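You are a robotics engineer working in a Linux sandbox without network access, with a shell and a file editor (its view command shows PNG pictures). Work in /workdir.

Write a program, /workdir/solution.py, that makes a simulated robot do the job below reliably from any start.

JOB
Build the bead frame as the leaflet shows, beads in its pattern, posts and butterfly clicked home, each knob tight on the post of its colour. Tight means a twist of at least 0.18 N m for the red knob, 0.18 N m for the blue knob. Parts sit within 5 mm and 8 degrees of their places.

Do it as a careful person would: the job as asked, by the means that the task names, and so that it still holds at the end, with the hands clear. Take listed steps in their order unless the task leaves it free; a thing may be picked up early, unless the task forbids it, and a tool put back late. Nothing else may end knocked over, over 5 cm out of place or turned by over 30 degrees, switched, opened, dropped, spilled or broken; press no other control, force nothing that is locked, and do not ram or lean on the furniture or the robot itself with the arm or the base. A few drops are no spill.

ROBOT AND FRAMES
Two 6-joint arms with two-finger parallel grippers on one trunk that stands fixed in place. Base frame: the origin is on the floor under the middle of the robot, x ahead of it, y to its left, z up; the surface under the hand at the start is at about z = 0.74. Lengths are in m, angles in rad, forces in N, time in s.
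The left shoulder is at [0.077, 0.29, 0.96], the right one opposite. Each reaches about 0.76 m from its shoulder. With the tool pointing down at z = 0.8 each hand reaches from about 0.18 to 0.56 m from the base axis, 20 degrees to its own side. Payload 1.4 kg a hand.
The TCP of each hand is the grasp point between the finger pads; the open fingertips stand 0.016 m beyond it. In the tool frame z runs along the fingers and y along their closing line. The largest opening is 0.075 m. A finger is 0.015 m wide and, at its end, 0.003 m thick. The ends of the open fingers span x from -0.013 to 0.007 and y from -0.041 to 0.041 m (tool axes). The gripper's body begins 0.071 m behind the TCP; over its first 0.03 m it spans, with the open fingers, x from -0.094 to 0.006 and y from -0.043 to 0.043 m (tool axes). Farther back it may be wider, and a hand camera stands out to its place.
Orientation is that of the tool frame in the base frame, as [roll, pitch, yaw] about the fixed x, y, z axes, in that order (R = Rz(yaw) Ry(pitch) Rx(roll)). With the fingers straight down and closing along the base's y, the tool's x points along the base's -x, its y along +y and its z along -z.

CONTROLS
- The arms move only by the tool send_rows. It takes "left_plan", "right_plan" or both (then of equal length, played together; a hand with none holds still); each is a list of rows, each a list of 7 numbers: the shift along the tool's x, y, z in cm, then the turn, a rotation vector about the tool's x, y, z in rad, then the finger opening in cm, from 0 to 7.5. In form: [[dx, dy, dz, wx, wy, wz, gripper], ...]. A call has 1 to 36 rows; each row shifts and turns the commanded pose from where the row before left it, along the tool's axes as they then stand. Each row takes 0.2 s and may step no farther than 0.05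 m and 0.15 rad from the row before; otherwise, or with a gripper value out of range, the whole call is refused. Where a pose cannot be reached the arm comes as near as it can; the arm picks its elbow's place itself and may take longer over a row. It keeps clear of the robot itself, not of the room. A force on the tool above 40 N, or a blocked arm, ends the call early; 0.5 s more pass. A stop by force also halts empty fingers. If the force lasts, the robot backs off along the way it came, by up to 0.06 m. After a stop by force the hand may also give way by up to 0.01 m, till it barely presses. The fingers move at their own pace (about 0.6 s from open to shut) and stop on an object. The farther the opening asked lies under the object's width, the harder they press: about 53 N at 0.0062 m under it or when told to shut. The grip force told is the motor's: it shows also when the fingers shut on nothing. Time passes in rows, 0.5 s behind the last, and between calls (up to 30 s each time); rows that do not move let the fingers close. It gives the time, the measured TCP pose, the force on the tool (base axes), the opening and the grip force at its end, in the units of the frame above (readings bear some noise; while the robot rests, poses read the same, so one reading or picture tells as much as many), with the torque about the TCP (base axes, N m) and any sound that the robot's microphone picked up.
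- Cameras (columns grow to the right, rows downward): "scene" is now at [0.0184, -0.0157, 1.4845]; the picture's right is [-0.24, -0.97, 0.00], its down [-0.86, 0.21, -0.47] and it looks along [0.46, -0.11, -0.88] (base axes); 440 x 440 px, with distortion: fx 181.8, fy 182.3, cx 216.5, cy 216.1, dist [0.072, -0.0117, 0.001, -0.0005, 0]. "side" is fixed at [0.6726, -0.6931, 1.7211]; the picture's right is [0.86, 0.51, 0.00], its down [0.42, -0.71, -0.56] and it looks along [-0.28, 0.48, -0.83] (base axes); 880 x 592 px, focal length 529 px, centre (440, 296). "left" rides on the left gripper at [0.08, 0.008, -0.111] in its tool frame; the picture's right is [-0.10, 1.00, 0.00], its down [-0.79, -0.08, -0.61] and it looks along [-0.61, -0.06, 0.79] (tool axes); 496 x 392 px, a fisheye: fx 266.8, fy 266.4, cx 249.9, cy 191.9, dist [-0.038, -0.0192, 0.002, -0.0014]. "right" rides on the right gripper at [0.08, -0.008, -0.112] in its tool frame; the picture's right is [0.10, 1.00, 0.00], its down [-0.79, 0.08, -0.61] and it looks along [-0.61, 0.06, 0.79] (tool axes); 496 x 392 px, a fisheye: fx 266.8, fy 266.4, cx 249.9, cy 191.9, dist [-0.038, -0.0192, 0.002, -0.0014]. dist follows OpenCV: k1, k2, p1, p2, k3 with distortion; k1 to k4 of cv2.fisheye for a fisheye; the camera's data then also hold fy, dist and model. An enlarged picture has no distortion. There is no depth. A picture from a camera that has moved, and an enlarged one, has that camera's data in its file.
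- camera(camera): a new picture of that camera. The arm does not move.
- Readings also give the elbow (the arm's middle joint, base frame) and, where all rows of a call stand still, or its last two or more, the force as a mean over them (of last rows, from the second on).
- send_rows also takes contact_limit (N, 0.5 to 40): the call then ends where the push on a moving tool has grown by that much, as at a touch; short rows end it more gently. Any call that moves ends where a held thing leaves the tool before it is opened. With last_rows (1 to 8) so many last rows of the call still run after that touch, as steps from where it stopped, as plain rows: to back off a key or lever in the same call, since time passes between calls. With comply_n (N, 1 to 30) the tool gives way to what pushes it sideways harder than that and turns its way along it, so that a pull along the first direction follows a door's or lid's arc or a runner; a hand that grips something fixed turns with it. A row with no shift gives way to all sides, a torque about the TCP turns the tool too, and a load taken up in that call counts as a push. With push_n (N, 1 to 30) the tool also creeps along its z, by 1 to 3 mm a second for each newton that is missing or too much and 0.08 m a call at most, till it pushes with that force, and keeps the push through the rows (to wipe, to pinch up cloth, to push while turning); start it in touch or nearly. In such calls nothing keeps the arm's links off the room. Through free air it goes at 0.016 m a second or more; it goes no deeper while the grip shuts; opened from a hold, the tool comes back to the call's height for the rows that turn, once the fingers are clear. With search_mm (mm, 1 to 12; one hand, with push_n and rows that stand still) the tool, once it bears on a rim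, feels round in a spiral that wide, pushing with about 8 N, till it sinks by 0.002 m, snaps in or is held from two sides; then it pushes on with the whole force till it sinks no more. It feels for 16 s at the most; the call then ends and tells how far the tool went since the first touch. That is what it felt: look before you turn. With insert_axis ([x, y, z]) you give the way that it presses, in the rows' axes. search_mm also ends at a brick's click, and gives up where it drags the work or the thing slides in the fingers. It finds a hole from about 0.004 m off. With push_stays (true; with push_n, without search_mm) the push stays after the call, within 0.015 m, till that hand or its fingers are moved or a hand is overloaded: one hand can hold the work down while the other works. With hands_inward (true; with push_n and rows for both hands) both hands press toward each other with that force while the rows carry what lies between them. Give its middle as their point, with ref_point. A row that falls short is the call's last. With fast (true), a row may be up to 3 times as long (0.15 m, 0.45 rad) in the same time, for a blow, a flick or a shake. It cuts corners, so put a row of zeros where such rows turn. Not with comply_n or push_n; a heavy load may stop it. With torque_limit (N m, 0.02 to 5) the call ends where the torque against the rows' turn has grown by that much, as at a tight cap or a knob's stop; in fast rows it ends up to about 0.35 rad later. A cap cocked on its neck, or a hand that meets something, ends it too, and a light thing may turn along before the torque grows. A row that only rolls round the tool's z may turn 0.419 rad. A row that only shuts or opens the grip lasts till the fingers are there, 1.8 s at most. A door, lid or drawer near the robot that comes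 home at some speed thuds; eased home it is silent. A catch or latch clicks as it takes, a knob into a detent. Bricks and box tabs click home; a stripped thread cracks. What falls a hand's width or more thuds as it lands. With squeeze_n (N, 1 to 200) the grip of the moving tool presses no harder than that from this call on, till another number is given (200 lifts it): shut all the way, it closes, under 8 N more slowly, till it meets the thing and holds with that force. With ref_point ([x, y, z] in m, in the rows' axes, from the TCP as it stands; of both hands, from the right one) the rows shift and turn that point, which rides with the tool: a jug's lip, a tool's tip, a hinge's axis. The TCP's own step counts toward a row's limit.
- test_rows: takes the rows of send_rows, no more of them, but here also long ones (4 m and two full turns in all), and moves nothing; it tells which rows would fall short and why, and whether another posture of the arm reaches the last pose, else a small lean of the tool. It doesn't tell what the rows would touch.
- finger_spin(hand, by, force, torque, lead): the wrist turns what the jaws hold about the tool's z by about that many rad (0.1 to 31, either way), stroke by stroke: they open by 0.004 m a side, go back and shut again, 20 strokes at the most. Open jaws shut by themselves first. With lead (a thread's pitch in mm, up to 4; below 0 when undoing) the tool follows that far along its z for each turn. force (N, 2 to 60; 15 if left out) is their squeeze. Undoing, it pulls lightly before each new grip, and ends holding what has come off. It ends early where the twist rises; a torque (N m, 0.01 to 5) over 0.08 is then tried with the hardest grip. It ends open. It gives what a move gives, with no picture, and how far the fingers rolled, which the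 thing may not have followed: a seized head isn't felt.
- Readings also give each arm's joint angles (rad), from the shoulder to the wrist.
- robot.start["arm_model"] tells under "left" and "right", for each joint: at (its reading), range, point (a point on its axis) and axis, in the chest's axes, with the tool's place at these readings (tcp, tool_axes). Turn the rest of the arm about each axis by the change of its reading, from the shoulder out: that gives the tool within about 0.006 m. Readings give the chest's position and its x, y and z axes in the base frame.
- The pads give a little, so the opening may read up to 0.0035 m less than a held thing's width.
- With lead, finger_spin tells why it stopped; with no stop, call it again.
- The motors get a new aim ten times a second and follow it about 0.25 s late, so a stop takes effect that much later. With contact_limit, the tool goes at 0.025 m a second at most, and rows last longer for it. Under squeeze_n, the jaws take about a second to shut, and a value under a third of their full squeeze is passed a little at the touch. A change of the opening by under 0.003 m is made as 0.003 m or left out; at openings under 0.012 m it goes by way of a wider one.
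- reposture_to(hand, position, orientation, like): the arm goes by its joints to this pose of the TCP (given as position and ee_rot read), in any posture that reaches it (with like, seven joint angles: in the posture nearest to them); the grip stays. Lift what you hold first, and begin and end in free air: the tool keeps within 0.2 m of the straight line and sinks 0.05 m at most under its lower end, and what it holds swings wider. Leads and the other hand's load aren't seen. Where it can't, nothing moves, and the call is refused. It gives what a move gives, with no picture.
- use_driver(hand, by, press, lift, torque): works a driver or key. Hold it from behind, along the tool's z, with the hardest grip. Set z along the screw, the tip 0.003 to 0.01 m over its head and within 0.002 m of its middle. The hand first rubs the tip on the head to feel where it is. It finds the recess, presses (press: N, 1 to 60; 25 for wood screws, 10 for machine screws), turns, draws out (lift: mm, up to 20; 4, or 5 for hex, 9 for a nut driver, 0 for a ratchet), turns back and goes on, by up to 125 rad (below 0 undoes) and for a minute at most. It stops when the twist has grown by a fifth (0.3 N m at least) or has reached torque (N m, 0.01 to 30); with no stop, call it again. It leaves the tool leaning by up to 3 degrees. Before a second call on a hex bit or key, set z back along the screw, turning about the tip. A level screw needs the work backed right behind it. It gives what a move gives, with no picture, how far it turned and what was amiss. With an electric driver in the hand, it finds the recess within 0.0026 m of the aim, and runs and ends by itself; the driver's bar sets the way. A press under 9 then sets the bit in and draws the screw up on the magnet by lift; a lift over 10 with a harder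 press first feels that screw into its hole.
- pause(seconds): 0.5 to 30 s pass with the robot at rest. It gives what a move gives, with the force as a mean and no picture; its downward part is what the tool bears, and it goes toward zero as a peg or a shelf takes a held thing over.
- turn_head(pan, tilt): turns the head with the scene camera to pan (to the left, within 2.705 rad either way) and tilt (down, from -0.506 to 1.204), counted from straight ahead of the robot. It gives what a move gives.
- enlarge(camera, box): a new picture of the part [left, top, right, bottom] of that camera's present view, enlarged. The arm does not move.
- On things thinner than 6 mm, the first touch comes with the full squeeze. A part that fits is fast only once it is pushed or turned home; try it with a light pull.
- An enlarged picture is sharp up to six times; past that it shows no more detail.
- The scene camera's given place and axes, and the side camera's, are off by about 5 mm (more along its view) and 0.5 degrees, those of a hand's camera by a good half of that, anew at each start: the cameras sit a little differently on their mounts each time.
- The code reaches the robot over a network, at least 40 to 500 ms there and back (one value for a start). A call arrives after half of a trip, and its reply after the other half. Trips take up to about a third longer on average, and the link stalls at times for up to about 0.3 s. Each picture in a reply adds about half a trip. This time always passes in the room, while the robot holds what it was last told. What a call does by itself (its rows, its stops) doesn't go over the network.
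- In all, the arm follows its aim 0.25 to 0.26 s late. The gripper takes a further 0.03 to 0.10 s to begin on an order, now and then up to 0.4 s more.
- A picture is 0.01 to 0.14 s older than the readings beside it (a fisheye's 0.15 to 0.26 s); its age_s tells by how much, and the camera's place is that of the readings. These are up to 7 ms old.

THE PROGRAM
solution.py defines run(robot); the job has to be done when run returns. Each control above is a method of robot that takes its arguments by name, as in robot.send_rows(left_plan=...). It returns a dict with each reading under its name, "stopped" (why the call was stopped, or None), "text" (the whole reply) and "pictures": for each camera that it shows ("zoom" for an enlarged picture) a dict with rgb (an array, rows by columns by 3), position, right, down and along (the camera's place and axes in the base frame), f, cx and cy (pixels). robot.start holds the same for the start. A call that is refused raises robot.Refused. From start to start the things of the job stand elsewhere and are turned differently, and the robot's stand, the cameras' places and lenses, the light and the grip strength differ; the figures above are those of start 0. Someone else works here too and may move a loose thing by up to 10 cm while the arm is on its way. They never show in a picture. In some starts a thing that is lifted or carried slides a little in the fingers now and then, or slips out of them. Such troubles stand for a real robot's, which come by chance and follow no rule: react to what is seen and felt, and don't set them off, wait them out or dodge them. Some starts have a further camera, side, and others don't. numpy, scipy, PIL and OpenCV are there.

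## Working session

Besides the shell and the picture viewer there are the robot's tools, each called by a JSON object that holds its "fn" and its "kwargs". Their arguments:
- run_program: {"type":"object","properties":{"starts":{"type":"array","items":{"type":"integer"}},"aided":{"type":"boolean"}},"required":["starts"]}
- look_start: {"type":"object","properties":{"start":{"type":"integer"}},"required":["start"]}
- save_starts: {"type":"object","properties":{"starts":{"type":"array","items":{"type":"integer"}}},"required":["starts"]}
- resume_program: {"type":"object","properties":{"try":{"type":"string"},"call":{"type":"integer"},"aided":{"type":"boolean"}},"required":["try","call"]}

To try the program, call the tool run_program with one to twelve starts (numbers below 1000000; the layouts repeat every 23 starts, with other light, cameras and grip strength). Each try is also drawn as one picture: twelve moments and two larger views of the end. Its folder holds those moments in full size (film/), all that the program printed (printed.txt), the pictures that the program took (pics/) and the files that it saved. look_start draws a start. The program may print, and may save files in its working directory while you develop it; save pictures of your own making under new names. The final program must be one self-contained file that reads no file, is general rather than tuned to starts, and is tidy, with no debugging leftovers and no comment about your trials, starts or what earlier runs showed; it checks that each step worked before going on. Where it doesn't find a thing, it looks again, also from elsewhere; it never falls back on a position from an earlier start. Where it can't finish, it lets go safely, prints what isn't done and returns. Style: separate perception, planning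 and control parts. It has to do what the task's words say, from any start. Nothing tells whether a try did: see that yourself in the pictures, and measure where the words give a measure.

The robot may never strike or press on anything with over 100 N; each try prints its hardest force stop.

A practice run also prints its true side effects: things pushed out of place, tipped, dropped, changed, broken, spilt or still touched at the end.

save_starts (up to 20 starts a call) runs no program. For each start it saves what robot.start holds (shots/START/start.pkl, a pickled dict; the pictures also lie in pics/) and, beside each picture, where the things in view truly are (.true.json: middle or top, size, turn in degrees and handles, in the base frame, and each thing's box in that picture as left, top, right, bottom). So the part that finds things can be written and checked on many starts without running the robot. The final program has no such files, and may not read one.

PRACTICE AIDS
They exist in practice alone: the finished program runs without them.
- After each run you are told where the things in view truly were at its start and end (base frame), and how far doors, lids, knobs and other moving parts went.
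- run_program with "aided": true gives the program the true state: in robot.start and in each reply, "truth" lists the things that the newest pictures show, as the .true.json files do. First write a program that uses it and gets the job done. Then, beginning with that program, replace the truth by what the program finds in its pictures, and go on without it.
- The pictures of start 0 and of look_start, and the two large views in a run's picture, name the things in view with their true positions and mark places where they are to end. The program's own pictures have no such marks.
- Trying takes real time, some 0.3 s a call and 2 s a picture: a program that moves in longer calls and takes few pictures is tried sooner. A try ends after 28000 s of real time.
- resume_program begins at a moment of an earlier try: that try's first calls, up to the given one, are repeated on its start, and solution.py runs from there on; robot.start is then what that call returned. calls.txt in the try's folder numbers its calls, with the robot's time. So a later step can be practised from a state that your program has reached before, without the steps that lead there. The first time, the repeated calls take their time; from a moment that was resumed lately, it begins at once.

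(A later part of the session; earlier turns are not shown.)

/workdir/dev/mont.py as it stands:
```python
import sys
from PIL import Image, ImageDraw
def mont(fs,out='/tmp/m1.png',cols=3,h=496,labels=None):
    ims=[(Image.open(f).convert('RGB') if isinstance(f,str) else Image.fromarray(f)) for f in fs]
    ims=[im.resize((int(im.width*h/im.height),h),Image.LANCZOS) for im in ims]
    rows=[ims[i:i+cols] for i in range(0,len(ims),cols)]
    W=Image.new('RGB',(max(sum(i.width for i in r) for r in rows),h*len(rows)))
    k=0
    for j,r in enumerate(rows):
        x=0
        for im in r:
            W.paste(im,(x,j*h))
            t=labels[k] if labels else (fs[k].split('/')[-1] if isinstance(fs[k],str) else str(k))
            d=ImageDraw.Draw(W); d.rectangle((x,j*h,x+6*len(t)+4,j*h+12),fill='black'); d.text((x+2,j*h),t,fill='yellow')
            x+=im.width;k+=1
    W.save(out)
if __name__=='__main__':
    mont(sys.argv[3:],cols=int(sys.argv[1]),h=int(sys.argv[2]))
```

```bash
cd /workdir && cat src/e_survey.py; cat dev/hooks.py; cat dev/lg.sh; cat build.sh; cat dev/ck.py
```

```text
# ======================================================================================
# Perception: finding the table, the leaflet and the parts in a view from above.
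# ======================================================================================

CELL = 0.003
MAP_CORNER, MAP_SIZE = np.array([0.09, -1.02]), (280, 560)        # columns run along x, rows along y
LOOKING_DOWN = np.c_[-Y, -X, -Z]


def top_view(views, pixel=0.0012):
    """Joins views into one that looks straight down on the table."""
    eye = views[0].eye
    far = MAP_CORNER + np.array(MAP_SIZE) * CELL + (0.15, 0.1)
    size = tuple(int(n) for n in ((far - MAP_CORNER + (0, 0.1)) / pixel)[::-1])
    return stitch(views, LOOKING_DOWN, (eye[2] - TABLE) / pixel, ((far - eye[:2]) / pixel)[::-1], size)


def map_points(height):
    x, y = np.meshgrid(*(corner + CELL * np.arange(n) for corner, n in zip(MAP_CORNER, MAP_SIZE)))
    return np.stack([x, y, np.full(x.shape, height)], -1)


def level_map(view, image, height):
    """The image, laid out on the level plane at this height."""
    return sample(image, view.pixels(map_points(height)))


def find_table(view):
    """The lowest and highest x and y of the table top: the stretch of even colour before the robot."""
    x, y = chroma(cv2.blur(level_map(view, view.rgb, TABLE), (3, 3)))
    points = map_points(TABLE)
    middle = (np.abs(points[..., 0] - 0.42) < 0.12) & (np.abs(points[..., 1] + 0.1) < 0.35)
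    alike = np.hypot(x - np.median(x[middle]), y - np.median(y[middle])) < 0.022

    def longest(shares, corner):
        gain = np.r_[0, np.cumsum(shares - 0.35)]
        end = np.argmax(gain - np.minimum.accumulate(gain))
        return corner + CELL * np.argmin(gain[:end + 1]), corner + CELL * end

    across_table = longest(alike[:, middle.any(0)].mean(1), MAP_CORNER[1])
    rows = (points[:, 0, 1] > across_table[0]) & (points[:, 0, 1] < across_table[1])
    return np.array([longest(alike[rows].mean(0), MAP_CORNER[0]), across_table]).T


def rating(view, thing, others, fit):
    """From about 0 to 1: how well the thing at its pose explains the view."""
    colour, visible = colour_match(view, thing, others)
    return fit.support * min(1.0, colour / 0.8) * min(1.0, 0.5 + 1.5 * visible, fit.seen / 12) + 0.15 * (
        hole_match(view, thing, others) - bool(thing.shape.holes)) / 2


def lying_doubt(pose, shape, place, yaw):
    return spread(pose, (place, place, 0.002), (0.01, 0.01, yaw), pivot=apply(pose, shape.centre))


def grounded(pose, guess, shape, eye):
    """A fitted pose, slid along the line of sight to the height of the guess, and with the guess's tilt."""
    centre, height = apply(pose, shape.centre), apply(guess, shape.centre)[2]
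    axes = turn(Z * difference(pose, guess)[5])[:3, :3] @ guess[:3, :3]
    return frame(eye + (centre - eye) * (height - eye[2]) / (centre[2] - eye[2]), axes) @ frame(-shape.centre)


def guesses_on_table(view, kind, rests, known, table):
    """Poses on the table at which the kind's colour fills its footprint and ends around it."""
    shape, guesses = SHAPES[kind], []
    colour = shape.solids[0].colour
    covered = np.max([view.tint(other) for other in TINTS if other != colour], axis=0)
    evidence = np.maximum(view.tint(colour), 0.3 * covered)
    for body in bodies_of(known) + view.blinds:
        paint(view.size, view.silhouette(*body), 0.0 if body[1].colour in (colour, None) else 0.3, evidence)
    places = map_points(TABLE)[..., :2]
    on_table = ((places > table[0] - 0.01) & (places < table[1] + 0.01)).all(-1)
    for rest in rests:
        corners = apply(rest, np.vstack([solid.corners for solid in shape.solids if solid.colour == colour]))
        low, high = corners[:, 2].min(), corners[:, 2].max()
        filled = np.min([level_map(view, evidence, TABLE + low + (high - low) * t) for t in (0.2, 0.5, 0.8)], axis=0)
        half = int(np.linalg.norm(corners[:, :2], axis=1).max() / CELL) + 5
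        oblong = np.ptp(corners[:, 0]) > 1.5 * np.ptp(corners[:, 1])
        yaws = np.linspace(0, np.pi, min(2 * half, 60), endpoint=False) if oblong else np.zeros(1)
        merits = []
        for yaw in yaws:
            footprint = cv2.convexHull((apply(turn(Z * yaw), corners)[:, :2] / CELL + half).astype(np.float32))
            inside = paint(np.full(2, 2 * half + 1), footprint[:, 0], 1)
            rim = cv2.dilate(inside, np.ones((7, 7))) - cv2.dilate(inside, np.ones((3, 3)))
            merits.append(cv2.filter2D(filled, -1, inside / inside.sum() - rim / rim.sum(), borderType=cv2.BORDER_CONSTANT))
        merit = np.max(merits, axis=0) * on_table
        for _ in range(KIT[kind] + 2):
            row, column = np.unravel_index(np.argmax(merit), merit.shape)
            if merit[row, column] < 0.25:
                break
            yaw = yaws[np.argmax([layer[row, column] for layer in merits])]
            if oblong:
                turns = (0, np.pi) if len(shape.twins) < 48 else (0,)
            elif rest[2, 2] ** 2 > 0.5:
                turns = np.arange(3 if shape.order < 24 else 1) * 120 * DEG / shape.order
            else:
                turns = np.arange(0, 180 if len(shape.twins) > shape.order else 360, 30) * DEG
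            guesses += [flat(*places[row, column], yaw + extra) @ rest for extra in turns]
            cv2.circle(merit, (int(column), int(row)), max(8, half // 3), 0, -1)
    return guesses


def guesses_in_stands(view, kind, known):
    """Upright poses along the middle of the stands at which the kind's colour shows."""
    guesses = []
    for stand in (thing for thing in known if thing.kind == "stand"):
        poses = [stand.pose @ shift(x, 0, STAND_TOP - STAND_DEPTH[kind]) for x in np.arange(-0.09, 0.091, 0.005)]
        merits = np.array([colour_match(view, Thing(kind, pose))[0] for pose in poses])
        for _ in range(KIT[kind]):
            best = np.argmax(np.convolve(merits, (0.3, 1, 0.3), "same"))
            if merits[best] > 0.4:
                guesses.append(poses[best])
            merits[max(0, best - 6):best + 7] = 0
    return guesses


def overlaps(thing, others):
    points = apply(thing.pose, thing.shape.skin)
    return any(solid.distance(apply(inverse(pose), points)).min() < -0.007 for pose, solid in bodies_of(others))


def find_kind(view, kind, count, known, table, fallen=False, least=0.5):
    """Up to count things of this kind in the view, other than the known ones; with fallen, in any rest."""
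    shape, others, rated = SHAPES[kind], bodies_of(known), []
    rests = [rest for rest in shape.rests if fallen or lean(rest) == 0]
    guesses = [(pose, known) for pose in guesses_on_table(view, kind, rests, known, table)]
    if kind in STAND_DEPTH:
        guesses += [(pose, [thing for thing in known if thing.kind != "stand"]) for pose in guesses_in_stands(view, kind, known)]
    for pose, apart in guesses:
        fit = fit_outline([view], shape.solids, pose, lying_doubt(pose, shape, 0.005, 0.3), others, 4.0)
        thing = Thing(kind, fit.pose)
        if fit.support > 0.3 and not overlaps(thing, apart):
            thing.merit = rating(view, thing, others, fit) + 0.05 * (lean(pose) == 0)
            thing.pose = grounded(fit.pose, pose, shape, view.eye)
            rated.append(thing)
    found = []
    for thing in sorted(rated, key=lambda thing: -thing.merit):
        if thing.merit > least and len(found) < count and not overlaps(thing, found) and all(
                np.linalg.norm(thing.centre - other.centre) > 0.012 for other in found):
            found.append(thing)
    return found


def still_there(view, thing, others):
    """Whether the view does not speak against a known thing; it is measured anew if it shows well."""
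    shape, others = thing.shape, bodies_of(others)
    fit = fit_outline([view], shape.solids, thing.pose, lying_doubt(thing.pose, shape, 0.004, 0.1), others, 5.0)
    colour, visible = colour_match(view, thing, others)
    if rating(view, Thing(thing.kind, fit.pose), others, fit) > 0.55 and visible > 0.5:
        thing.pose = grounded(fit.pose, thing.pose, shape, view.eye)
        return True
    return visible < 0.15 or colour > 0.6 and (fit.support > 0.45 or fit.seen < 12)


def find_frame(view, solids, pose, others):
    """The pose of the base, with the solids built on it, where it may have been pushed some way; or None."""
    best = None
    for angle, place in [(0, 0.004)] + [(angle, 0.04) for angle in (0, 12, -12, 24, -24, 36, -36)]:
        start = level(pose) @ turn(Z * angle * DEG)
        fit = locate([view], solids, start, spread(start, (place, place, 0.001), (0.002, 0.002, 0.12)), others)
        best = fit if best is None or fit.merit > best.merit else best
        if best.merit > 0.75:
            break
    return level(best.pose) if best.merit > 0.5 else None


def find_kit(view, known, table, fallen=False):
    """The known things, and as many of the kit's other parts as the view shows."""
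    things = list(known)
    for least in (0.35, 0.5):
        for kind, count in KIT.items():
            things = [thing for thing in things if thing in known or thing.kind != kind or thing.merit > 0.8]
            missing = count - sum(thing.kind == kind for thing in things)
            if missing:
                things += find_kind(view, kind, missing, things, table, fallen, least if kind == "stand" else 0.5)
    return things


# Marks that every leaflet has, in millimetres from its upper left corner: (left, top, right, bottom, darkness).
LEAFLET_MARKS = (
    [(13, 6, 90, 24, 0.55), (100, 6, 196, 24, 0.55), (263, 205, 344, 214, 0.35), (268, 243, 405, 263, 0.55),
     (272, 223, 291, 283, 0.75), (381, 223, 401, 283, 0.75), (146, 214, 155, 259, 0.8), (214, 224, 223, 269, 0.8),
     (163, 231, 206, 262, 0.55), (176, 212, 193, 224, 0.6), (47, 236, 69, 253, 0.6)]
    + [(x, y, x + 7, y + 14, 0.6) for x in (10, 111, 212, 313) for y in (31, 118)] + [(10, 205, 17, 219, 0.6)]
    + [(8, y - 1, 412, y + 1, 0.2) for y in (30, 116, 203, 290)]
    + [(x - 1, 30, x + 1, y, 0.2) for x, y in ((8.5, 290), (109, 290), (210, 203), (311, 203), (411.5, 290))]
    + [(259.5, 203, 261.5, 290, 0.2)])
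LEAFLET_BARS = [((15, 71), (102, 86), 11), ((143, 222), (225, 233), 9), ((140, 261), (228, 273), 11),
                ((230, 143), (290, 152), 7)]
# Where the beads are drawn, by layer and rod: in the finished frame, and in the step that adds them.
LEAFLET_BEADS = np.array([[[(168.5, 256.5), (184.5, 259.5), (200.5, 262.0)],
                           [(168.5, 248.0), (184.5, 250.5), (200.5, 253.0)],
                           [(168.5, 239.0), (184.5, 241.0), (200.5, 243.5)]],
                          [[(244.5, 69.0), (260.0, 72.0), (276.0, 74.0)],
                           [(346.0, 61.0), (361.5, 63.0), (377.0, 66.0)],
                           [(43.5, 146.0), (58.0, 147.0), (72.5, 149.0)]]])


def leaflet_template():
    ink = np.zeros((297, 420), np.float32)
    for left, top, right, bottom, darkness in LEAFLET_MARKS:
        ink[int(top):int(bottom), int(left):int(right)] = darkness
    for start, end, thickness in LEAFLET_BARS:
        cv2.line(ink, start, end, 0.7, thickness)
    return ink


def sheet_picture(view, image, pose, step, margin=0.0):
    """The image on the leaflet's plane, step metres to the pixel, with a margin at either side."""
    corner = (0, SHEET[0] / 2 + margin - step / 2, SHEET[1] - step / 2, 1)
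    plane = (inverse(view.pose) @ pose @ SHEET_POSE)[:3] @ np.c_[(0, -step, 0, 0), (0, 0, -step, 0), corner]
    size = round((SHEET[0] + 2 * margin) / step), round(SHEET[1] / step)
    return cv2.warpPerspective(image, view.lens @ plane, size, flags=cv2.INTER_LINEAR | cv2.WARP_INVERSE_MAP)


def ink_of(view, width):
    """How much darker each pixel is than the paper around it."""
    grey = view.rgb.mean(2)
    paper = cv2.morphologyEx(grey, cv2.MORPH_CLOSE, np.ones((width, width)))
    return 1 - (grey + 1) / (paper + 1)


def find_leaflet(view):
    """The leaflet's pose, and how well its print matches there."""
    ink = ink_of(view, int(0.04 * view.focal))
    blurred = cv2.GaussianBlur(ink, (0, 0), 0.002 * view.focal)
    template = cv2.resize(leaflet_template(), (70, 50), interpolation=cv2.INTER_AREA)
    best = (-1, None)
    for yaw, distance in itertools.product(np.arange(-32, 33, 4) * DEG, np.arange(0.45, 0.86, 0.008)):
        pose = turn(Z * yaw) @ flat(distance, 0, 0)
        strip = sheet_picture(view, blurred, pose, 0.006, 0.6)
        strip[:, ::2] += 0.03                                   # so that blank stretches match nothing
        match = cv2.matchTemplate(strip, template, cv2.TM_CCOEFF_NORMED)[0]
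        if match.max() > best[0]:
            best = match.max(), pose @ shift(y=0.6 - 0.006 * np.argmax(match))
    return best[1], best[0]


def read_pattern(view, pose):
    """The kinds of the beads by layer and rod, or None if the print is unclear; also the refined pose."""
    template = cv2.GaussianBlur(leaflet_template(), (0, 0), 1.5)
    ink = cv2.GaussianBlur(ink_of(view, int(0.04 * view.focal)), (0, 0), 0.0012 * view.focal)

    def placed(step):
        return nudged(pose, np.r_[step[:3], 0, 0, step[3] * 4])

    def mismatch(step):
        seen = sheet_picture(view, ink, placed(step), 0.001)
        return np.r_[(seen - template)[::2, ::2].ravel(), 100 * step[2]]

    pose = placed(least_squares(lambda x: mismatch(x - 1), np.ones(4), diff_step=5e-4, max_nfev=15, x_scale=0.01).x - 1)
    sheet = sheet_picture(view, view.rgb, pose, 0.001)
    votes = np.zeros(LEAFLET_BEADS.shape[:3] + (3,))
    for index in np.ndindex(*votes.shape[:3]):
        u, v = np.round(LEAFLET_BEADS[index]).astype(int)
        around = sheet[v - 25:v + 26, u - 25:u + 26].reshape(-1, 3)
        paper = around[around.sum(1) > np.percentile(around.sum(1), 80)].mean(0) + 1
        x, y = chroma(sheet[v - 2:v + 3, u - 3:u + 4] / paper * 150)
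        for k, hue in enumerate(np.array([-3, 42, 135]) * DEG):
            votes[index][k] = np.mean((np.cos(np.arctan2(y, x) - hue) > np.cos((22, 22, 45)[k] * DEG)) * (np.hypot(x, y) > 0.06))
    votes = votes.sum(0)
    kinds = np.array(list(BEAD_COLOURS))[votes.argmax(-1)]
    ranked = np.sort(votes, -1)
    clear = (ranked[..., 2] - ranked[..., 1]).min() > 0.4 and all((kinds == kind).sum() == 3 for kind in BEAD_COLOURS)
    return (kinds.tolist() if clear else None), pose
# ---------------- dev hooks (not part of the final program) ----------------
import pickle, time, traceback, base64, zlib
from PIL import Image
np.set_printoptions(precision=4, suppress=True, linewidth=200)
LOGF = open('log.txt', 'w'); CALLS = [0, 0.0]; VIEWS = []
def log(*a):
    if a == ('',): return
    LOGF.write(f'[{CALLS[0]} {CALLS[1]:.0f}s] ' + ' '.join(str(x) for x in a) + '\n'); LOGF.flush()
def mm(d): return '(' + ' '.join(f'{v*1000:.1f}' for v in d[:3]) + ' | ' + ' '.join(f'{v/DEG:.1f}' for v in d[3:]) + ')'
class Spy:
    def __init__(s, r): s.__dict__['r'] = r
    def __getattr__(s, n):
        f = getattr(s.r, n)
        if n in ('start', 'Refused'): return f
        def g(**k):
            r = f(**k); CALLS[0] += 1; CALLS[1] = r.get('t', CALLS[1])
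            if 'truth' in r: watch(r['truth'])
            extra = [l for l in r['text'].split('\n') if l and not l.startswith(('left', 'right', 't:', 'chest', 'head'))]
            opts = {a: b for a, b in k.items() if not a.endswith('_plan') and a != 'insert_axis'}
            if n not in ('enlarge', 'camera', 'turn_head') and (extra or r['stopped']):
                h = k.get('hand') or ('left' if 'left_plan' in k else 'right')
                log('  call', n, h, opts, 'F', r.get(h + '_ft_force'), 'w', r.get(h + '_width'), ' / '.join(extra)[:420])
            return r
        return g
_fit = fit_outline; QUIET = [False]
def overlay(view, solids, poses):
    im = np.ascontiguousarray(np.clip(view.rgb, 0, 255).astype(np.uint8))
    for pose, col in poses:
        for s in solids:
            if view.local(apply(pose, s.corners))[:, 2].min() > 0.01:
                cv2.polylines(im, [np.round(np.clip(view.silhouette(pose, s), -3000, 3000) * 8).astype(np.int32)], True, col, 1, cv2.LINE_AA, 3)
    return im
def kind_of(solids):
    return next((k for k, s in SHAPES.items() if solids[0] is s.solids[0]), '?')
def keep(view, tag, **k):
    VIEWS.append(dict(tag=tag, rgb=np.clip(view.raw, 0, 255).astype(np.uint8), focal=view.focal, middle=view.middle, pose=view.pose, **k))
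    pickle.dump(VIEWS, open('views.pkl', 'wb'))
_vinit = View.__init__
def vinit(s, rgb, *a, **k): _vinit(s, rgb, *a, **k); s.raw = rgb
View.__init__ = vinit
def traced(cls, *names):
    for n in names:
        def wrap(f, n=n):
            def g(s, *a, **k):
                log(n, *[getattr(x, 'kind', getattr(x, 'hand', '')) for x in a]); return f(s, *a, **k)
            return g
        setattr(cls, n, wrap(getattr(cls, n)))
def checkpoint(w, tag=''):
    class P(pickle.Pickler):
        def persistent_id(s, o):
            if isinstance(o, Spy): return 'robot'
            if isinstance(o, Shape): return next(k for k, v in SHAPES.items() if v is o)
            if isinstance(o, type) and o.__name__ in globals(): return 'class ' + o.__name__
    import io
    for l in w.cameras.lenses.values(): l['rgb'] = np.zeros(l['rgb'].shape[:2] + (0,), np.uint8)
    f = io.BytesIO(); P(f, 2).dump(w); open(f'ck{CALLS[0]:04d}.pkl', 'wb').write(f.getvalue()); log('CHECKPOINT', tag)
def restore(robot, blob, call):
    import io
    class U(pickle.Unpickler):
        def persistent_load(s, k): return robot if k == 'robot' else globals()[k[6:]] if k.startswith('class ') else SHAPES[k]
    CALLS[0] = call
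    return U(io.BytesIO(zlib.decompress(base64.b64decode(blob)))).load()
def snap(w, name, points, pad, tag):
    v = w.cameras.look(name, points, pad); Image.fromarray(np.clip(v.raw, 0, 255).astype(np.uint8)).save(f's{CALLS[0]:04d}_{tag}.jpg', quality=90); return v
_locate = locate
def locate(views, solids, pose, doubt, others=(), turns=(0,)):
    f = _locate(views, solids, pose, doubt, others, turns); k = kind_of(solids)
    log('  fit', k, len(views), mm(difference(f.pose, pose)), f'sup {f.support:.2f} mer {f.merit:.2f} n {f.seen:.0f}')
    pics(f'f{CALLS[0]:04d}_{k.replace(" ", "")}.jpg', [overlay(v, solids, [(pose, (255, 0, 255)), (f.pose, (0, 255, 255))]) for v in views])
    return f
def pics(name, ims):
    h = max(i.shape[0] for i in ims); Image.fromarray(np.hstack([np.pad(i, ((0, h - i.shape[0]), (0, 0), (0, 0))) for i in ims])).save(name, quality=85)
RESUME = None
TRACEF = open('trace.txt', 'w'); _finish = Arm.finish
def finish(s, reply, options):
    r = read_pose(reply, s.hand)
    TRACEF.write(f"[{CALLS[0]}] {s.hand} at {r[:3,3].round(4)} read-cmd {mm(difference(r, s.command))} trim {mm(s.trim)} F {reply[s.hand+'_ft_force']} M {reply[s.hand+'_moment']} w {reply[s.hand+'_width']} {'PUSH' if 'push_n' in options else ''} {'STOP' if reply['stopped'] else ''}\n"); TRACEF.flush()
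    return _finish(s, reply, options)
Arm.finish = finish
_refine = Workshop.refine
def refine(s, name, solids, pose, others, doubt, start, otherwise=None, also=()):
    views = s.cameras.close_ups(name, [(start, solid) for solid in solids], others); views = views and [*views, *also]
    f = views and fit_outline(views, solids, pose, doubt, others, 8.0, start); k = kind_of(solids)
    if f:
        log('  refine', k, len(views), mm(difference(f.pose, start)), f'sup {f.support:.2f} mer {f.merit:.2f} n {f.seen:.0f} z {f.pose[2,3]:.4f}')
        pics(f'r{CALLS[0]:04d}_{k.replace(" ", "")}.jpg', [overlay(v, solids, [(f.pose, (0, 255, 255))]) for v in views])
    return f.pose if f and f.support > 0.55 else otherwise
Workshop.refine = refine
def side_snap(w, points, tag, pad=0.0):
    if not hasattr(side_snap, 'p'): side_snap.p = w.robot.camera(camera='side')['pictures']['side']
    p = side_snap.p; v = View(p['rgb'], p['f'], (p['cx'], p['cy']), given_pose(p)); px = v.pixels(points)
    c = (px.min(0)+px.max(0))/2; h = max(np.ptp(px, axis=0).max()/2, 40)
    z = w.robot.enlarge(camera='side', box=[int(x) for x in (*c-h, *c+h)])['pictures']['zoom']
    Image.fromarray(z['rgb']).save(f's{CALLS[0]:04d}_{tag}.jpg', quality=92)
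TRUTH = {}
def watch(things):
    for name in {t['name'] for t in things}:
        for t in (t for t in things if t['name'] == name):
            c = np.array(t['centre']); known = TRUTH.setdefault(name, [])
            if not any(np.linalg.norm(c - k) < 0.004 for k in known):
                known.append(c)
                if CALLS[0] > 30: log('    truth', name, t['centre'], 'yaw', t.get('yaw'), 'tilt', t.get('tilt'))
_print = print
def print(*a): log('PRINT', *a); (_print(*a) if not str(a[0]).startswith('Trouble') else None)
_cal = Workshop.calibrate
def calibrate(s, count):
    _cal(s, count); log('  calibrated', len(s.cameras.calibration.sightings), *[(h, (m.errors[:6] / DEG).round(1).tolist(), (m.shift * 1000).round().tolist()) for h, m in s.models.items()])
    if count == 3: checkpoint(s, 'ready')
Workshop.calibrate = calibrate
_build = Job.build
def build(s, step):
    log('BUILD', s.done, step.kind); _build(s, step); s.done += 1; checkpoint(s, 'built %d' % s.done); s.done -= 1
Job.build = build
traced(Workshop, 'take', 'put_down', 'recover', 'look_again', 'calibrate')
traced(Job, 'hover', 'set_up_base', 'empty_hand')
_la = Workshop.look_again
def look_again(s):
    old = list(s.things); _la(s)
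    log('  gone', [(t.kind, t.centre.round(3).tolist()) for t in old if t not in s.things], 'new', [(t.kind, t.centre.round(3).tolist(), round(lean(t.pose) / DEG), round(t.merit, 2)) for t in s.things if t not in old],
        'missing', [k for k, n in KIT.items() if sum(t.kind == k for t in s.things) < n], 'base', s.base.pose[:2, 3], round(heading(s.base.pose) / DEG, 1))
    top = LAST_TOP[0]; im = np.ascontiguousarray(np.clip(top.rgb, 0, 255).astype(np.uint8))
    for b in bodies_of(s.things): cv2.polylines(im, [np.round(np.clip(top.silhouette(*b), -3000, 3000) * 8).astype(np.int32)], True, (0, 255, 255), 1, cv2.LINE_AA, 3)
    Image.fromarray(im).save(f't{CALLS[0]:04d}_top.jpg', quality=88)
Workshop.look_again = look_again
LAST_TOP = [None]; _top_view = top_view
def top_view(*a, **k): LAST_TOP[0] = _top_view(*a, **k); return LAST_TOP[0]
_take = Workshop.take
def take(s, plan):
    t = plan.thing.pose @ plan.grasp
    log('  plan', plan.hand, plan.thing.kind, plan.thing.centre.round(3), 'slant', round(np.arccos(-t[2, 2]) / DEG), 'cost', round(plan.cost, 1), 'to', plan.end[:3, 3].round(3)); return _take(s, plan)
Workshop.take = take
_run = run
def run(robot):
    t0 = time.time()
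    try:
        if RESUME:
            job = restore(Spy(robot), *RESUME)
            for t in job.things: t.__dict__.setdefault('failed_grasps', [])
            if 'patch' in globals(): patch(job)
            try:
                for step in job.steps[job.done:]:
                    job.persist(job.build, step); job.done += 1
            except Trouble as trouble: print('Giving up', trouble)
            job.wind_up()
        else: _run(Spy(robot))
    except Exception:
        log(traceback.format_exc()); _print(traceback.format_exc()[-400:])
    log('real', round(time.time() - t0), 'cpu', round(time.process_time()))
#!/bin/bash
# lg.sh RUN [from [to]]: condensed log
awk -F'[][ ]' -v a=${2:-0} -v b=${3:-99999} '$2>=a && $2<=b' runs/$1/log.txt | grep -v "${X:-  fit\|refine\|  miss\|  bear\|CHECKPOINT\|empty_hand\| take \|hover\|release\|  click\|stroke\|twists}" | cut -c1-${W:-210}
#!/bin/bash
# ./build.sh [dev files] [runs/X/ckNNNN.pkl]: joins src/*.py into solution.py (and dev/sol.py for offline tests)
cd /workdir
python3 - "$@" <<'PY'
import sys,glob,base64,zlib
s='\n\n'.join(open(f).read().rstrip('\n')+'\n' for f in sorted(glob.glob('src/*.py')))
open('dev/sol.py','w').write(s)
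if not sys.argv[1:]: s=''.join(l for l in s.splitlines(True) if not l.lstrip().startswith('log('))
if sys.argv[1:]!=['-n']:
    for f in sys.argv[1:]:
        if f.endswith('.pkl'): s+=f"\nRESUME=({base64.b64encode(zlib.compress(open(f,'rb').read()))!r},{int(f[-8:-4])})\n"
        else: s+='\n\n'+open(f).read()
    open('solution.py','w').write(s)
    compile(s,'solution.py','exec')
PY
from off import *
import sol,io
class Spy: pass
def ck(f):
    class U(pickle.Unpickler):
        def persistent_load(s,k): return None if k=='robot' else getattr(sol,k[6:]) if k.startswith('class ') else SHAPES[k]
    w=U(open(f,'rb')).load()
    for m in w.models.values():
        if not hasattr(m,'shift'): m.set_errors(m.errors)
    return w
from PIL import Image
def pic(w,f,hand):
    p=json.load(open(f+'.json'));rgb=np.array(Image.open(f+'.png').convert('RGB'))
    rd=given_pose(p);bl=[]
    if hand!='scene':
        a=w.arms[hand];a.reading=rd@inverse(a.model.given_mount);rd=solve_joints(hand,a.reading);bl=[(a.pose,s) for s in gripper_solids(a.width)]
        if a.load: a.load.thing.pose=a.pose@a.load.pose
    return View(rgb*w.cameras.gains[hand],p['f'],(p['cx']-.5,p['cy']-.5),w.cameras.calibration.camera_pose(hand,rd),bl)
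def mm(d): return '(' + ' '.join(f'{v*1000:.1f}' for v in d[:3]) + ' | ' + ' '.join(f'{v/DEG:.1f}' for v in d[3:]) + ')'
```

```bash
cd /workdir && X=CHECKP W=200 dev/lg.sh 035_start49 200 300 | head -70; ls runs/035_start49 | head -80 | tr '\n' ' '
```

```text
[202 318s]   refine base 3 (-0.3 -0.1 0.1 | 0.0 -0.0 -0.1) sup 1.00 mer 1.00 n 190 z 0.7405
[210 330s] put_down left 
[213 332s]   fit base 1 (0.0 0.0 0.0 | 0.0 0.0 0.0) sup 0.00 mer 0.00 n 0
[213 332s]   fit base 1 (-0.3 -5.9 5.1 | -0.5 0.0 0.0) sup 0.00 mer 0.00 n 0
[213 332s]   fit base 1 (-0.4 -7.9 8.8 | -0.6 0.0 0.0) sup 0.00 mer 0.00 n 0
[220 340s]   fit base 1 (1.8 0.0 1.4 | -0.2 0.2 0.2) sup 0.99 mer 0.99 n 88
[223 340s]   refine base 3 (-0.4 -0.8 0.2 | 0.1 0.2 -0.1) sup 1.00 mer 1.00 n 118 z 0.7416
[223 340s] calibrate 
[243 401s]   calibrated 20 ('left', [0.4, -0.1, -0.4, -3.6, 0.5, 1.4], [-15.0, 0.0, 3.0]) ('right', [-0.0, -0.3, -0.2, -5.4, 0.4, -3.1], [-23.0, 5.0, 1.0])
[243 401s] BUILD 0 rod
[243 401s] empty_hand
[243 401s]   plan left rod [0.684 0.39  0.827] slant 50 cost 1.7 to [ 0.331 -0.058  0.761]
[243 401s] take left
[248 418s]   fit rod 1 (1.1 -5.0 -1.2 | 0.0 0.1 0.1) sup 0.94 mer 0.95 n 113
[249 418s]   refine rod 1 (-0.3 0.0 0.2 | 0.0 -0.0 -0.1) sup 0.92 mer 0.94 n 179 z 0.7450
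[252 421s]   fit rod 1 (-0.3 -1.0 1.6 | 0.0 0.1 -0.0) sup 0.95 mer 0.96 n 111
[253 421s]   refine rod 1 (0.7 1.1 -1.6 | 0.3 0.0 0.0) sup 0.75 mer 0.76 n 175 z 0.7450
[259 429s] hover left rod
[261 434s]   fit rod 1 (-6.3 2.8 -3.0 | 1.4 1.8 -0.0) sup 0.86 mer 0.77 n 85
[261 434s]   fit rod 1 (-10.5 4.3 -7.5 | 1.7 2.8 -0.0) sup 0.87 mer 0.87 n 94
[262 434s]   refine rod 1 (-0.4 -0.1 0.6 | -0.9 -2.1 0.0) sup 0.95 mer 0.95 n 193 z 0.8030
[263 434s]   fit base 1 (2.3 -2.8 -0.6 | 0.1 0.0 0.4) sup 1.00 mer 1.00 n 22
[264 434s]   refine base 1 (-2.1 2.4 1.1 | -0.0 0.6 -0.2) sup 1.00 mer 1.00 n 39 z 0.7406
[265 434s]   head view (-0.7 0.5 -1.0 | 0.1 -0.0 -0.1) 0.92 155.0
[266 434s]   fit rod 2 (0.0 -0.0 0.2 | 0.2 0.2 0.0) sup 0.91 mer 0.91 n 93
[267 434s]   refine rod 2 (-0.3 0.0 0.4 | -0.0 0.1 -0.0) sup 0.91 mer 0.91 n 193 z 0.8035
[270 439s]   fit rod 1 (0.5 -0.2 0.3 | -0.0 0.1 0.0) sup 0.87 mer 0.88 n 93
[271 439s]   refine rod 1 (-0.6 -0.0 0.7 | 0.0 0.3 -0.0) sup 0.96 mer 0.96 n 193 z 0.8112
[272 439s]   fit base 1 (1.0 -2.9 -1.3 | 0.2 0.0 -0.1) sup 1.00 mer 1.00 n 14
[272 439s] PRINT Trouble: the frame is not where it was seen.
[272 439s] recover
[273 442s] look_again
[282 446s]   fit base 1 (-0.2 0.7 -0.2 | 0.0 -0.0 -0.2) sup 0.83 mer 0.81 n 227
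[282 446s]   gone [('rod', [0.714, 0.33, 0.827]), ('rod', [0.741, 0.271, 0.827])] new [('rod', [0.704, 0.304, 0.827], 0, np.float64(1.01)), ('rod', [0.727, 0.246, 0.827], 0, np.float64(0.99))] missing
[282 446s] BUILD 0 rod
[283 446s]   fit rod 1 (0.5 -0.4 0.2 | -0.1 -0.3 0.1) sup 0.99 mer 0.99 n 92
[285 446s]   refine rod 2 (-0.3 -0.0 0.8 | 0.1 -0.5 -0.0) sup 0.98 mer 0.98 n 260 z 0.9306
[285 446s] hover left rod
[287 458s]   fit rod 1 (-0.0 -0.2 0.0 | 0.1 0.2 0.0) sup 0.87 mer 0.88 n 93
[289 458s]   refine rod 2 (-0.4 0.0 0.3 | -0.4 -0.4 -0.0) sup 0.89 mer 0.87 n 263 z 0.8118
[290 458s]   fit base 1 (3.4 -3.3 -1.4 | 0.2 0.1 -0.0) sup 1.00 mer 1.00 n 12
[290 458s] PRINT Trouble: the frame is not where it was seen.
[290 458s] recover
[291 461s] look_again
[300 465s]   fit base 1 (-0.0 -0.0 -0.1 | 0.0 -0.0 -0.0) sup 0.84 mer 0.82 n 227
[300 465s]   gone [] new [] missing [] base [0.3306 0.0063] 90.2
[300 465s] BUILD 0 rod
calls.txt ck0243.pkl f0061_base.jpg f0065_rail.jpg f0070_rail.jpg f0082_rail.jpg f0092_rail.jpg f0100_cube.jpg f0102_cube.jpg f0111_cube.jpg f0118_cube.jpg f0123_drum.jpg f0125_drum.jpg f0134_drum.jpg f0140_drum.jpg f0145_ball.jpg f0148_ball.jpg f0157_ball.jpg f0164_ball.jpg f0169_redknob.jpg f0171_redknob.jpg f0180_redknob.jpg f0187_redknob.jpg f0192_base.jpg f0199_base.jpg f0213_base.jpg f0220_base.jpg f0248_rod.jpg f0252_rod.jpg f0261_rod.jpg f0263_base.jpg f0266_rod.jpg f0270_rod.jpg f0272_base.jpg f0282_base.jpg f0283_rod.jpg f0287_rod.jpg f0290_base.jpg f0300_base.jpg f0302_rod.jpg f0306_rod.jpg f0309_base.jpg f0319_base.jpg f0321_rod.jpg f0326_rod.jpg f0329_base.jpg f0339_base.jpg f0340_rod.jpg f0344_rod.jpg f0347_base.jpg f0357_base.jpg f0358_rod.jpg f0362_rod.jpg f0365_base.jpg f0366_rod.jpg film film.png log.txt pics printed.txt r0067_rail.jpg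 r0073_rail.jpg r0085_rail.jpg r0095_rail.jpg r0196_base.jpg r0202_base.jpg r0223_base.jpg r0249_rod.jpg r0253_rod.jpg r0262_rod.jpg r0264_base.jpg r0267_rod.jpg r0271_rod.jpg r0285_rod.jpg r0289_rod.jpg r0304_rod.jpg r0308_rod.jpg r0323_rod.jpg r0328_rod.jpg r0341_rod.jpg 
```

```bash
cd /workdir && X=CHECKP W=200 dev/lg.sh 035_start48 1315 1360 | head -40; ls runs/035_start48 | grep -i butter | tr '\n' ' '; echo; X=CHECKP W=200 dev/lg.sh 035_start59 860 940 | head -60
```

```text
[1317 1595s]   twists [ 0.    0.   -0.01  0.02  0.01  0.01  0.02 -0.01  0.01 -0.01  0.01 -0.04  0.01 -0.01  0.01 -0.01 -0.05  0.02 -0.02  0.03  0.    0.01  0.04 -0.04 -0.03  0.04  0.06  0.07  0.2   0.
[1321 1598s]   fit base 1 (-5.3 1.2 -1.0 | -0.0 0.1 2.2) sup 0.98 mer 0.98 n 120
[1323 1598s]   refine base 2 (-0.2 -0.2 -0.9 | 0.1 -0.1 -0.0) sup 0.97 mer 0.96 n 142 z 0.7381
[1324 1598s]   fit blue knob 1 (1.1 2.1 2.6 | -0.0 0.0 18.8) sup 0.94 mer 0.93 n 49
[1324 1598s] RESULT blue knob (1.1 2.1 2.6 | 0.0 0.0 0.0)
[1324 1598s] BUILD 17 butterfly
[1324 1598s] empty_hand
[1324 1598s]   plan right butterfly [ 0.467 -0.716  0.788] slant 50 cost 3.3 to [ 0.384 -0.298  0.923]
[1324 1598s] take right
[1329 1607s]   fit butterfly 1 (-1.9 -2.3 -0.8 | 0.1 0.0 -0.7) sup 0.42 mer 0.49 n 122
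[1329 1607s]   fit butterfly 1 (-1.9 -2.1 -0.7 | 0.5 -0.5 -0.4) sup 0.41 mer 0.50 n 117
[1329 1607s] PRINT Trouble: the butterfly is not where it was seen.
[1329 1607s] recover
[1330 1609s] look_again
[1339 1613s]   fit base 1 (0.8 1.1 0.7 | -0.0 0.2 -0.0) sup 0.81 mer 0.80 n 609
[1339 1613s]   gone [] new [] missing [] base [ 0.3845 -0.2969] -91.0
[1339 1613s] BUILD 17 butterfly
[1339 1613s] empty_hand
[1339 1613s]   plan right butterfly [ 0.467 -0.716  0.788] slant 50 cost 5.2 to [ 0.384 -0.297  0.925]
[1339 1613s] take right
[1343 1622s]   fit butterfly 1 (-2.1 -2.4 -0.8 | 0.1 0.0 -1.1) sup 0.37 mer 0.44 n 112
[1343 1622s]   fit butterfly 1 (-2.8 -2.6 -0.4 | 0.1 -0.0 -1.1) sup 0.36 mer 0.45 n 112
[1343 1622s] PRINT Trouble: the butterfly is not where it was seen.
[1343 1622s] recover
[1344 1624s] look_again
[1353 1628s]   fit base 1 (0.0 0.0 0.7 | -0.0 0.2 0.0) sup 0.80 mer 0.80 n 609
[1353 1628s]   gone [] new [] missing [] base [ 0.3845 -0.2969] -90.9
[1353 1628s] BUILD 17 butterfly
[1353 1628s] empty_hand
[1353 1628s]   plan right butterfly [ 0.466 -0.716  0.788] slant 50 cost 7.2 to [ 0.384 -0.297  0.925]
[1353 1628s] take right
[1357 1637s]   fit butterfly 1 (-2.1 -2.4 -0.9 | 0.1 0.0 -1.0) sup 0.37 mer 0.45 n 109
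[1357 1637s]   fit butterfly 1 (-2.7 -2.4 -0.6 | 0.2 -0.0 -1.1) sup 0.37 mer 0.46 n 110
[1357 1637s] PRINT Trouble: the butterfly is not where it was seen.
[1357 1637s] recover
[1358 1639s] look_again
f1329_butterfly.jpg f1343_butterfly.jpg f1357_butterfly.jpg f1371_butterfly.jpg f1385_butterfly.jpg f1399_butterfly.jpg 
[862 1112s]   refine base 2 (-0.0 -0.0 -0.0 | -0.0 -0.0 -0.0) sup 0.95 mer 0.95 n 400 z 0.7412
[863 1112s]   fit rail 1 (-0.4 0.2 -0.0 | -0.1 -0.0 0.1) sup 1.00 mer 1.00 n 145
[863 1112s]   miss (-0.9 0.1 47.6 | -0.1 -0.0 -0.1)
[866 1114s]   refine base 2 (-0.0 -0.0 0.0 | -0.0 0.0 -0.0) sup 0.96 mer 0.96 n 400 z 0.7412
[867 1114s]   fit rail 1 (-0.1 0.8 0.0 | -0.1 -0.0 -0.0) sup 1.00 mer 1.00 n 146
[867 1114s]   miss (-0.4 0.6 47.1 | -0.3 -0.1 -0.3)
[869 1121s]   bear (0.1 0.2 37.8 | 0.0 0.0 0.0)
[870 1125s]   bear (-0.5 -0.5 21.6 | 0.0 0.0 0.0)
[871 1128s]   bear (0.4 -0.3 0.1 | 0.0 0.0 0.0)
[872 1129s]   bear (0.5 -0.3 -0.1 | 0.0 0.0 0.0)
[876 1132s]   fit base 1 (-2.7 -3.3 0.9 | -0.1 0.6 -0.3) sup 0.89 mer 0.87 n 205
[879 1132s]   refine base 3 (-0.7 -0.0 0.1 | 0.1 0.2 -0.0) sup 0.92 mer 0.92 n 254 z 0.7410
[880 1132s]   fit rail 1 (-0.0 0.1 0.1 | 0.0 0.0 -0.0) sup 0.99 mer 0.98 n 158
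[884 1132s]   refine rail 4 (-0.0 -0.2 -0.2 | -0.1 -0.1 0.0) sup 0.98 mer 0.98 n 174 z 0.9119
[884 1132s] RESULT rail (-0.1 -0.0 -0.1 | 0.0 0.0 0.0)
[884 1132s] BUILD 15 red knob
[884 1132s] empty_hand
[884 1132s]   plan left red knob [ 0.272 -0.297  0.75 ] slant 45 cost 4.0 to [0.4  0.28 0.74]
[884 1132s] take left
[887 1150s] PRINT Trouble: there is no clear way for the left arm.
[887 1150s] recover
[887 1150s] look_again
[895 1150s]   fit base 1 (3.8 3.4 0.6 | 0.0 0.0 0.1) sup 0.80 mer 0.81 n 595
[895 1150s]   gone [] new [] missing [] base [0.3201 0.0501] -90.3
[895 1150s] BUILD 15 red knob
[895 1150s] empty_hand
[895 1150s]   plan left red knob [ 0.272 -0.298  0.75 ] slant 50 cost 4.0 to [0.4  0.28 0.74]
[895 1150s] take left
[897 1169s] PRINT Trouble: there is no clear way for the left arm.
[897 1169s] recover
[897 1169s] look_again
[905 1169s]   fit base 1 (0.1 0.0 0.5 | 0.0 0.0 -0.0) sup 0.79 mer 0.80 n 595
[905 1169s]   gone [] new [] missing [] base [0.3201 0.0501] -90.3
[905 1169s] BUILD 15 red knob
[905 1169s] empty_hand
[905 1169s]   plan left red knob [ 0.272 -0.298  0.75 ] slant 45 cost 4.0 to [0.4  0.28 0.74]
[905 1169s] take left
[907 1189s] PRINT Trouble: there is no clear way for the left arm.
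[907 1189s] recover
[907 1189s] look_again
[915 1189s]   fit base 1 (-0.0 -0.0 0.5 | 0.0 0.0 0.0) sup 0.78 mer 0.79 n 594
[915 1189s]   gone [] new [] missing [] base [0.3201 0.0501] -90.3
[915 1189s] BUILD 15 red knob
[915 1189s] empty_hand
[915 1189s]   plan left red knob [ 0.272 -0.298  0.75 ] slant 45 cost 4.0 to [0.4  0.28 0.74]
[915 1189s] take left
[917 1208s] PRINT Trouble: there is no clear way for the left arm.
[917 1208s] recover
[917 1208s] look_again
[925 1208s]   fit base 1 (-0.0 0.0 0.5 | 0.0 0.0 -0.0) sup 0.77 mer 0.78 n 595
[925 1208s]   gone [] new [] missing [] base [0.3201 0.0501] -90.3
[925 1208s] BUILD 15 red knob
[925 1208s] empty_hand
[925 1208s]   plan left red knob [ 0.272 -0.298  0.75 ] slant 45 cost 4.0 to [0.4  0.28 0.74]
[925 1208s] take left
[927 1228s] PRINT Trouble: there is no clear way for the left arm.
[927 1228s] recover
[927 1228s] look_again
[935 1228s]   fit base 1 (-0.0 -0.0 0.5 | 0.0 0.0 -0.0) sup 0.78 mer 0.78 n 594
[935 1228s]   gone [] new [] missing [] base [0.3201 0.0501] -90.3
```

```bash
cd /workdir && python3 dev/mont.py 3 480 runs/035_start49/f0263_base.jpg runs/035_start49/f0272_base.jpg runs/035_start49/f0270_rod.jpg runs/035_start48/f1329_butterfly.jpg runs/035_start48/f1357_butterfly.jpg runs/035_start48/f1399_butterfly.jpg
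```

```text
(no output)
```

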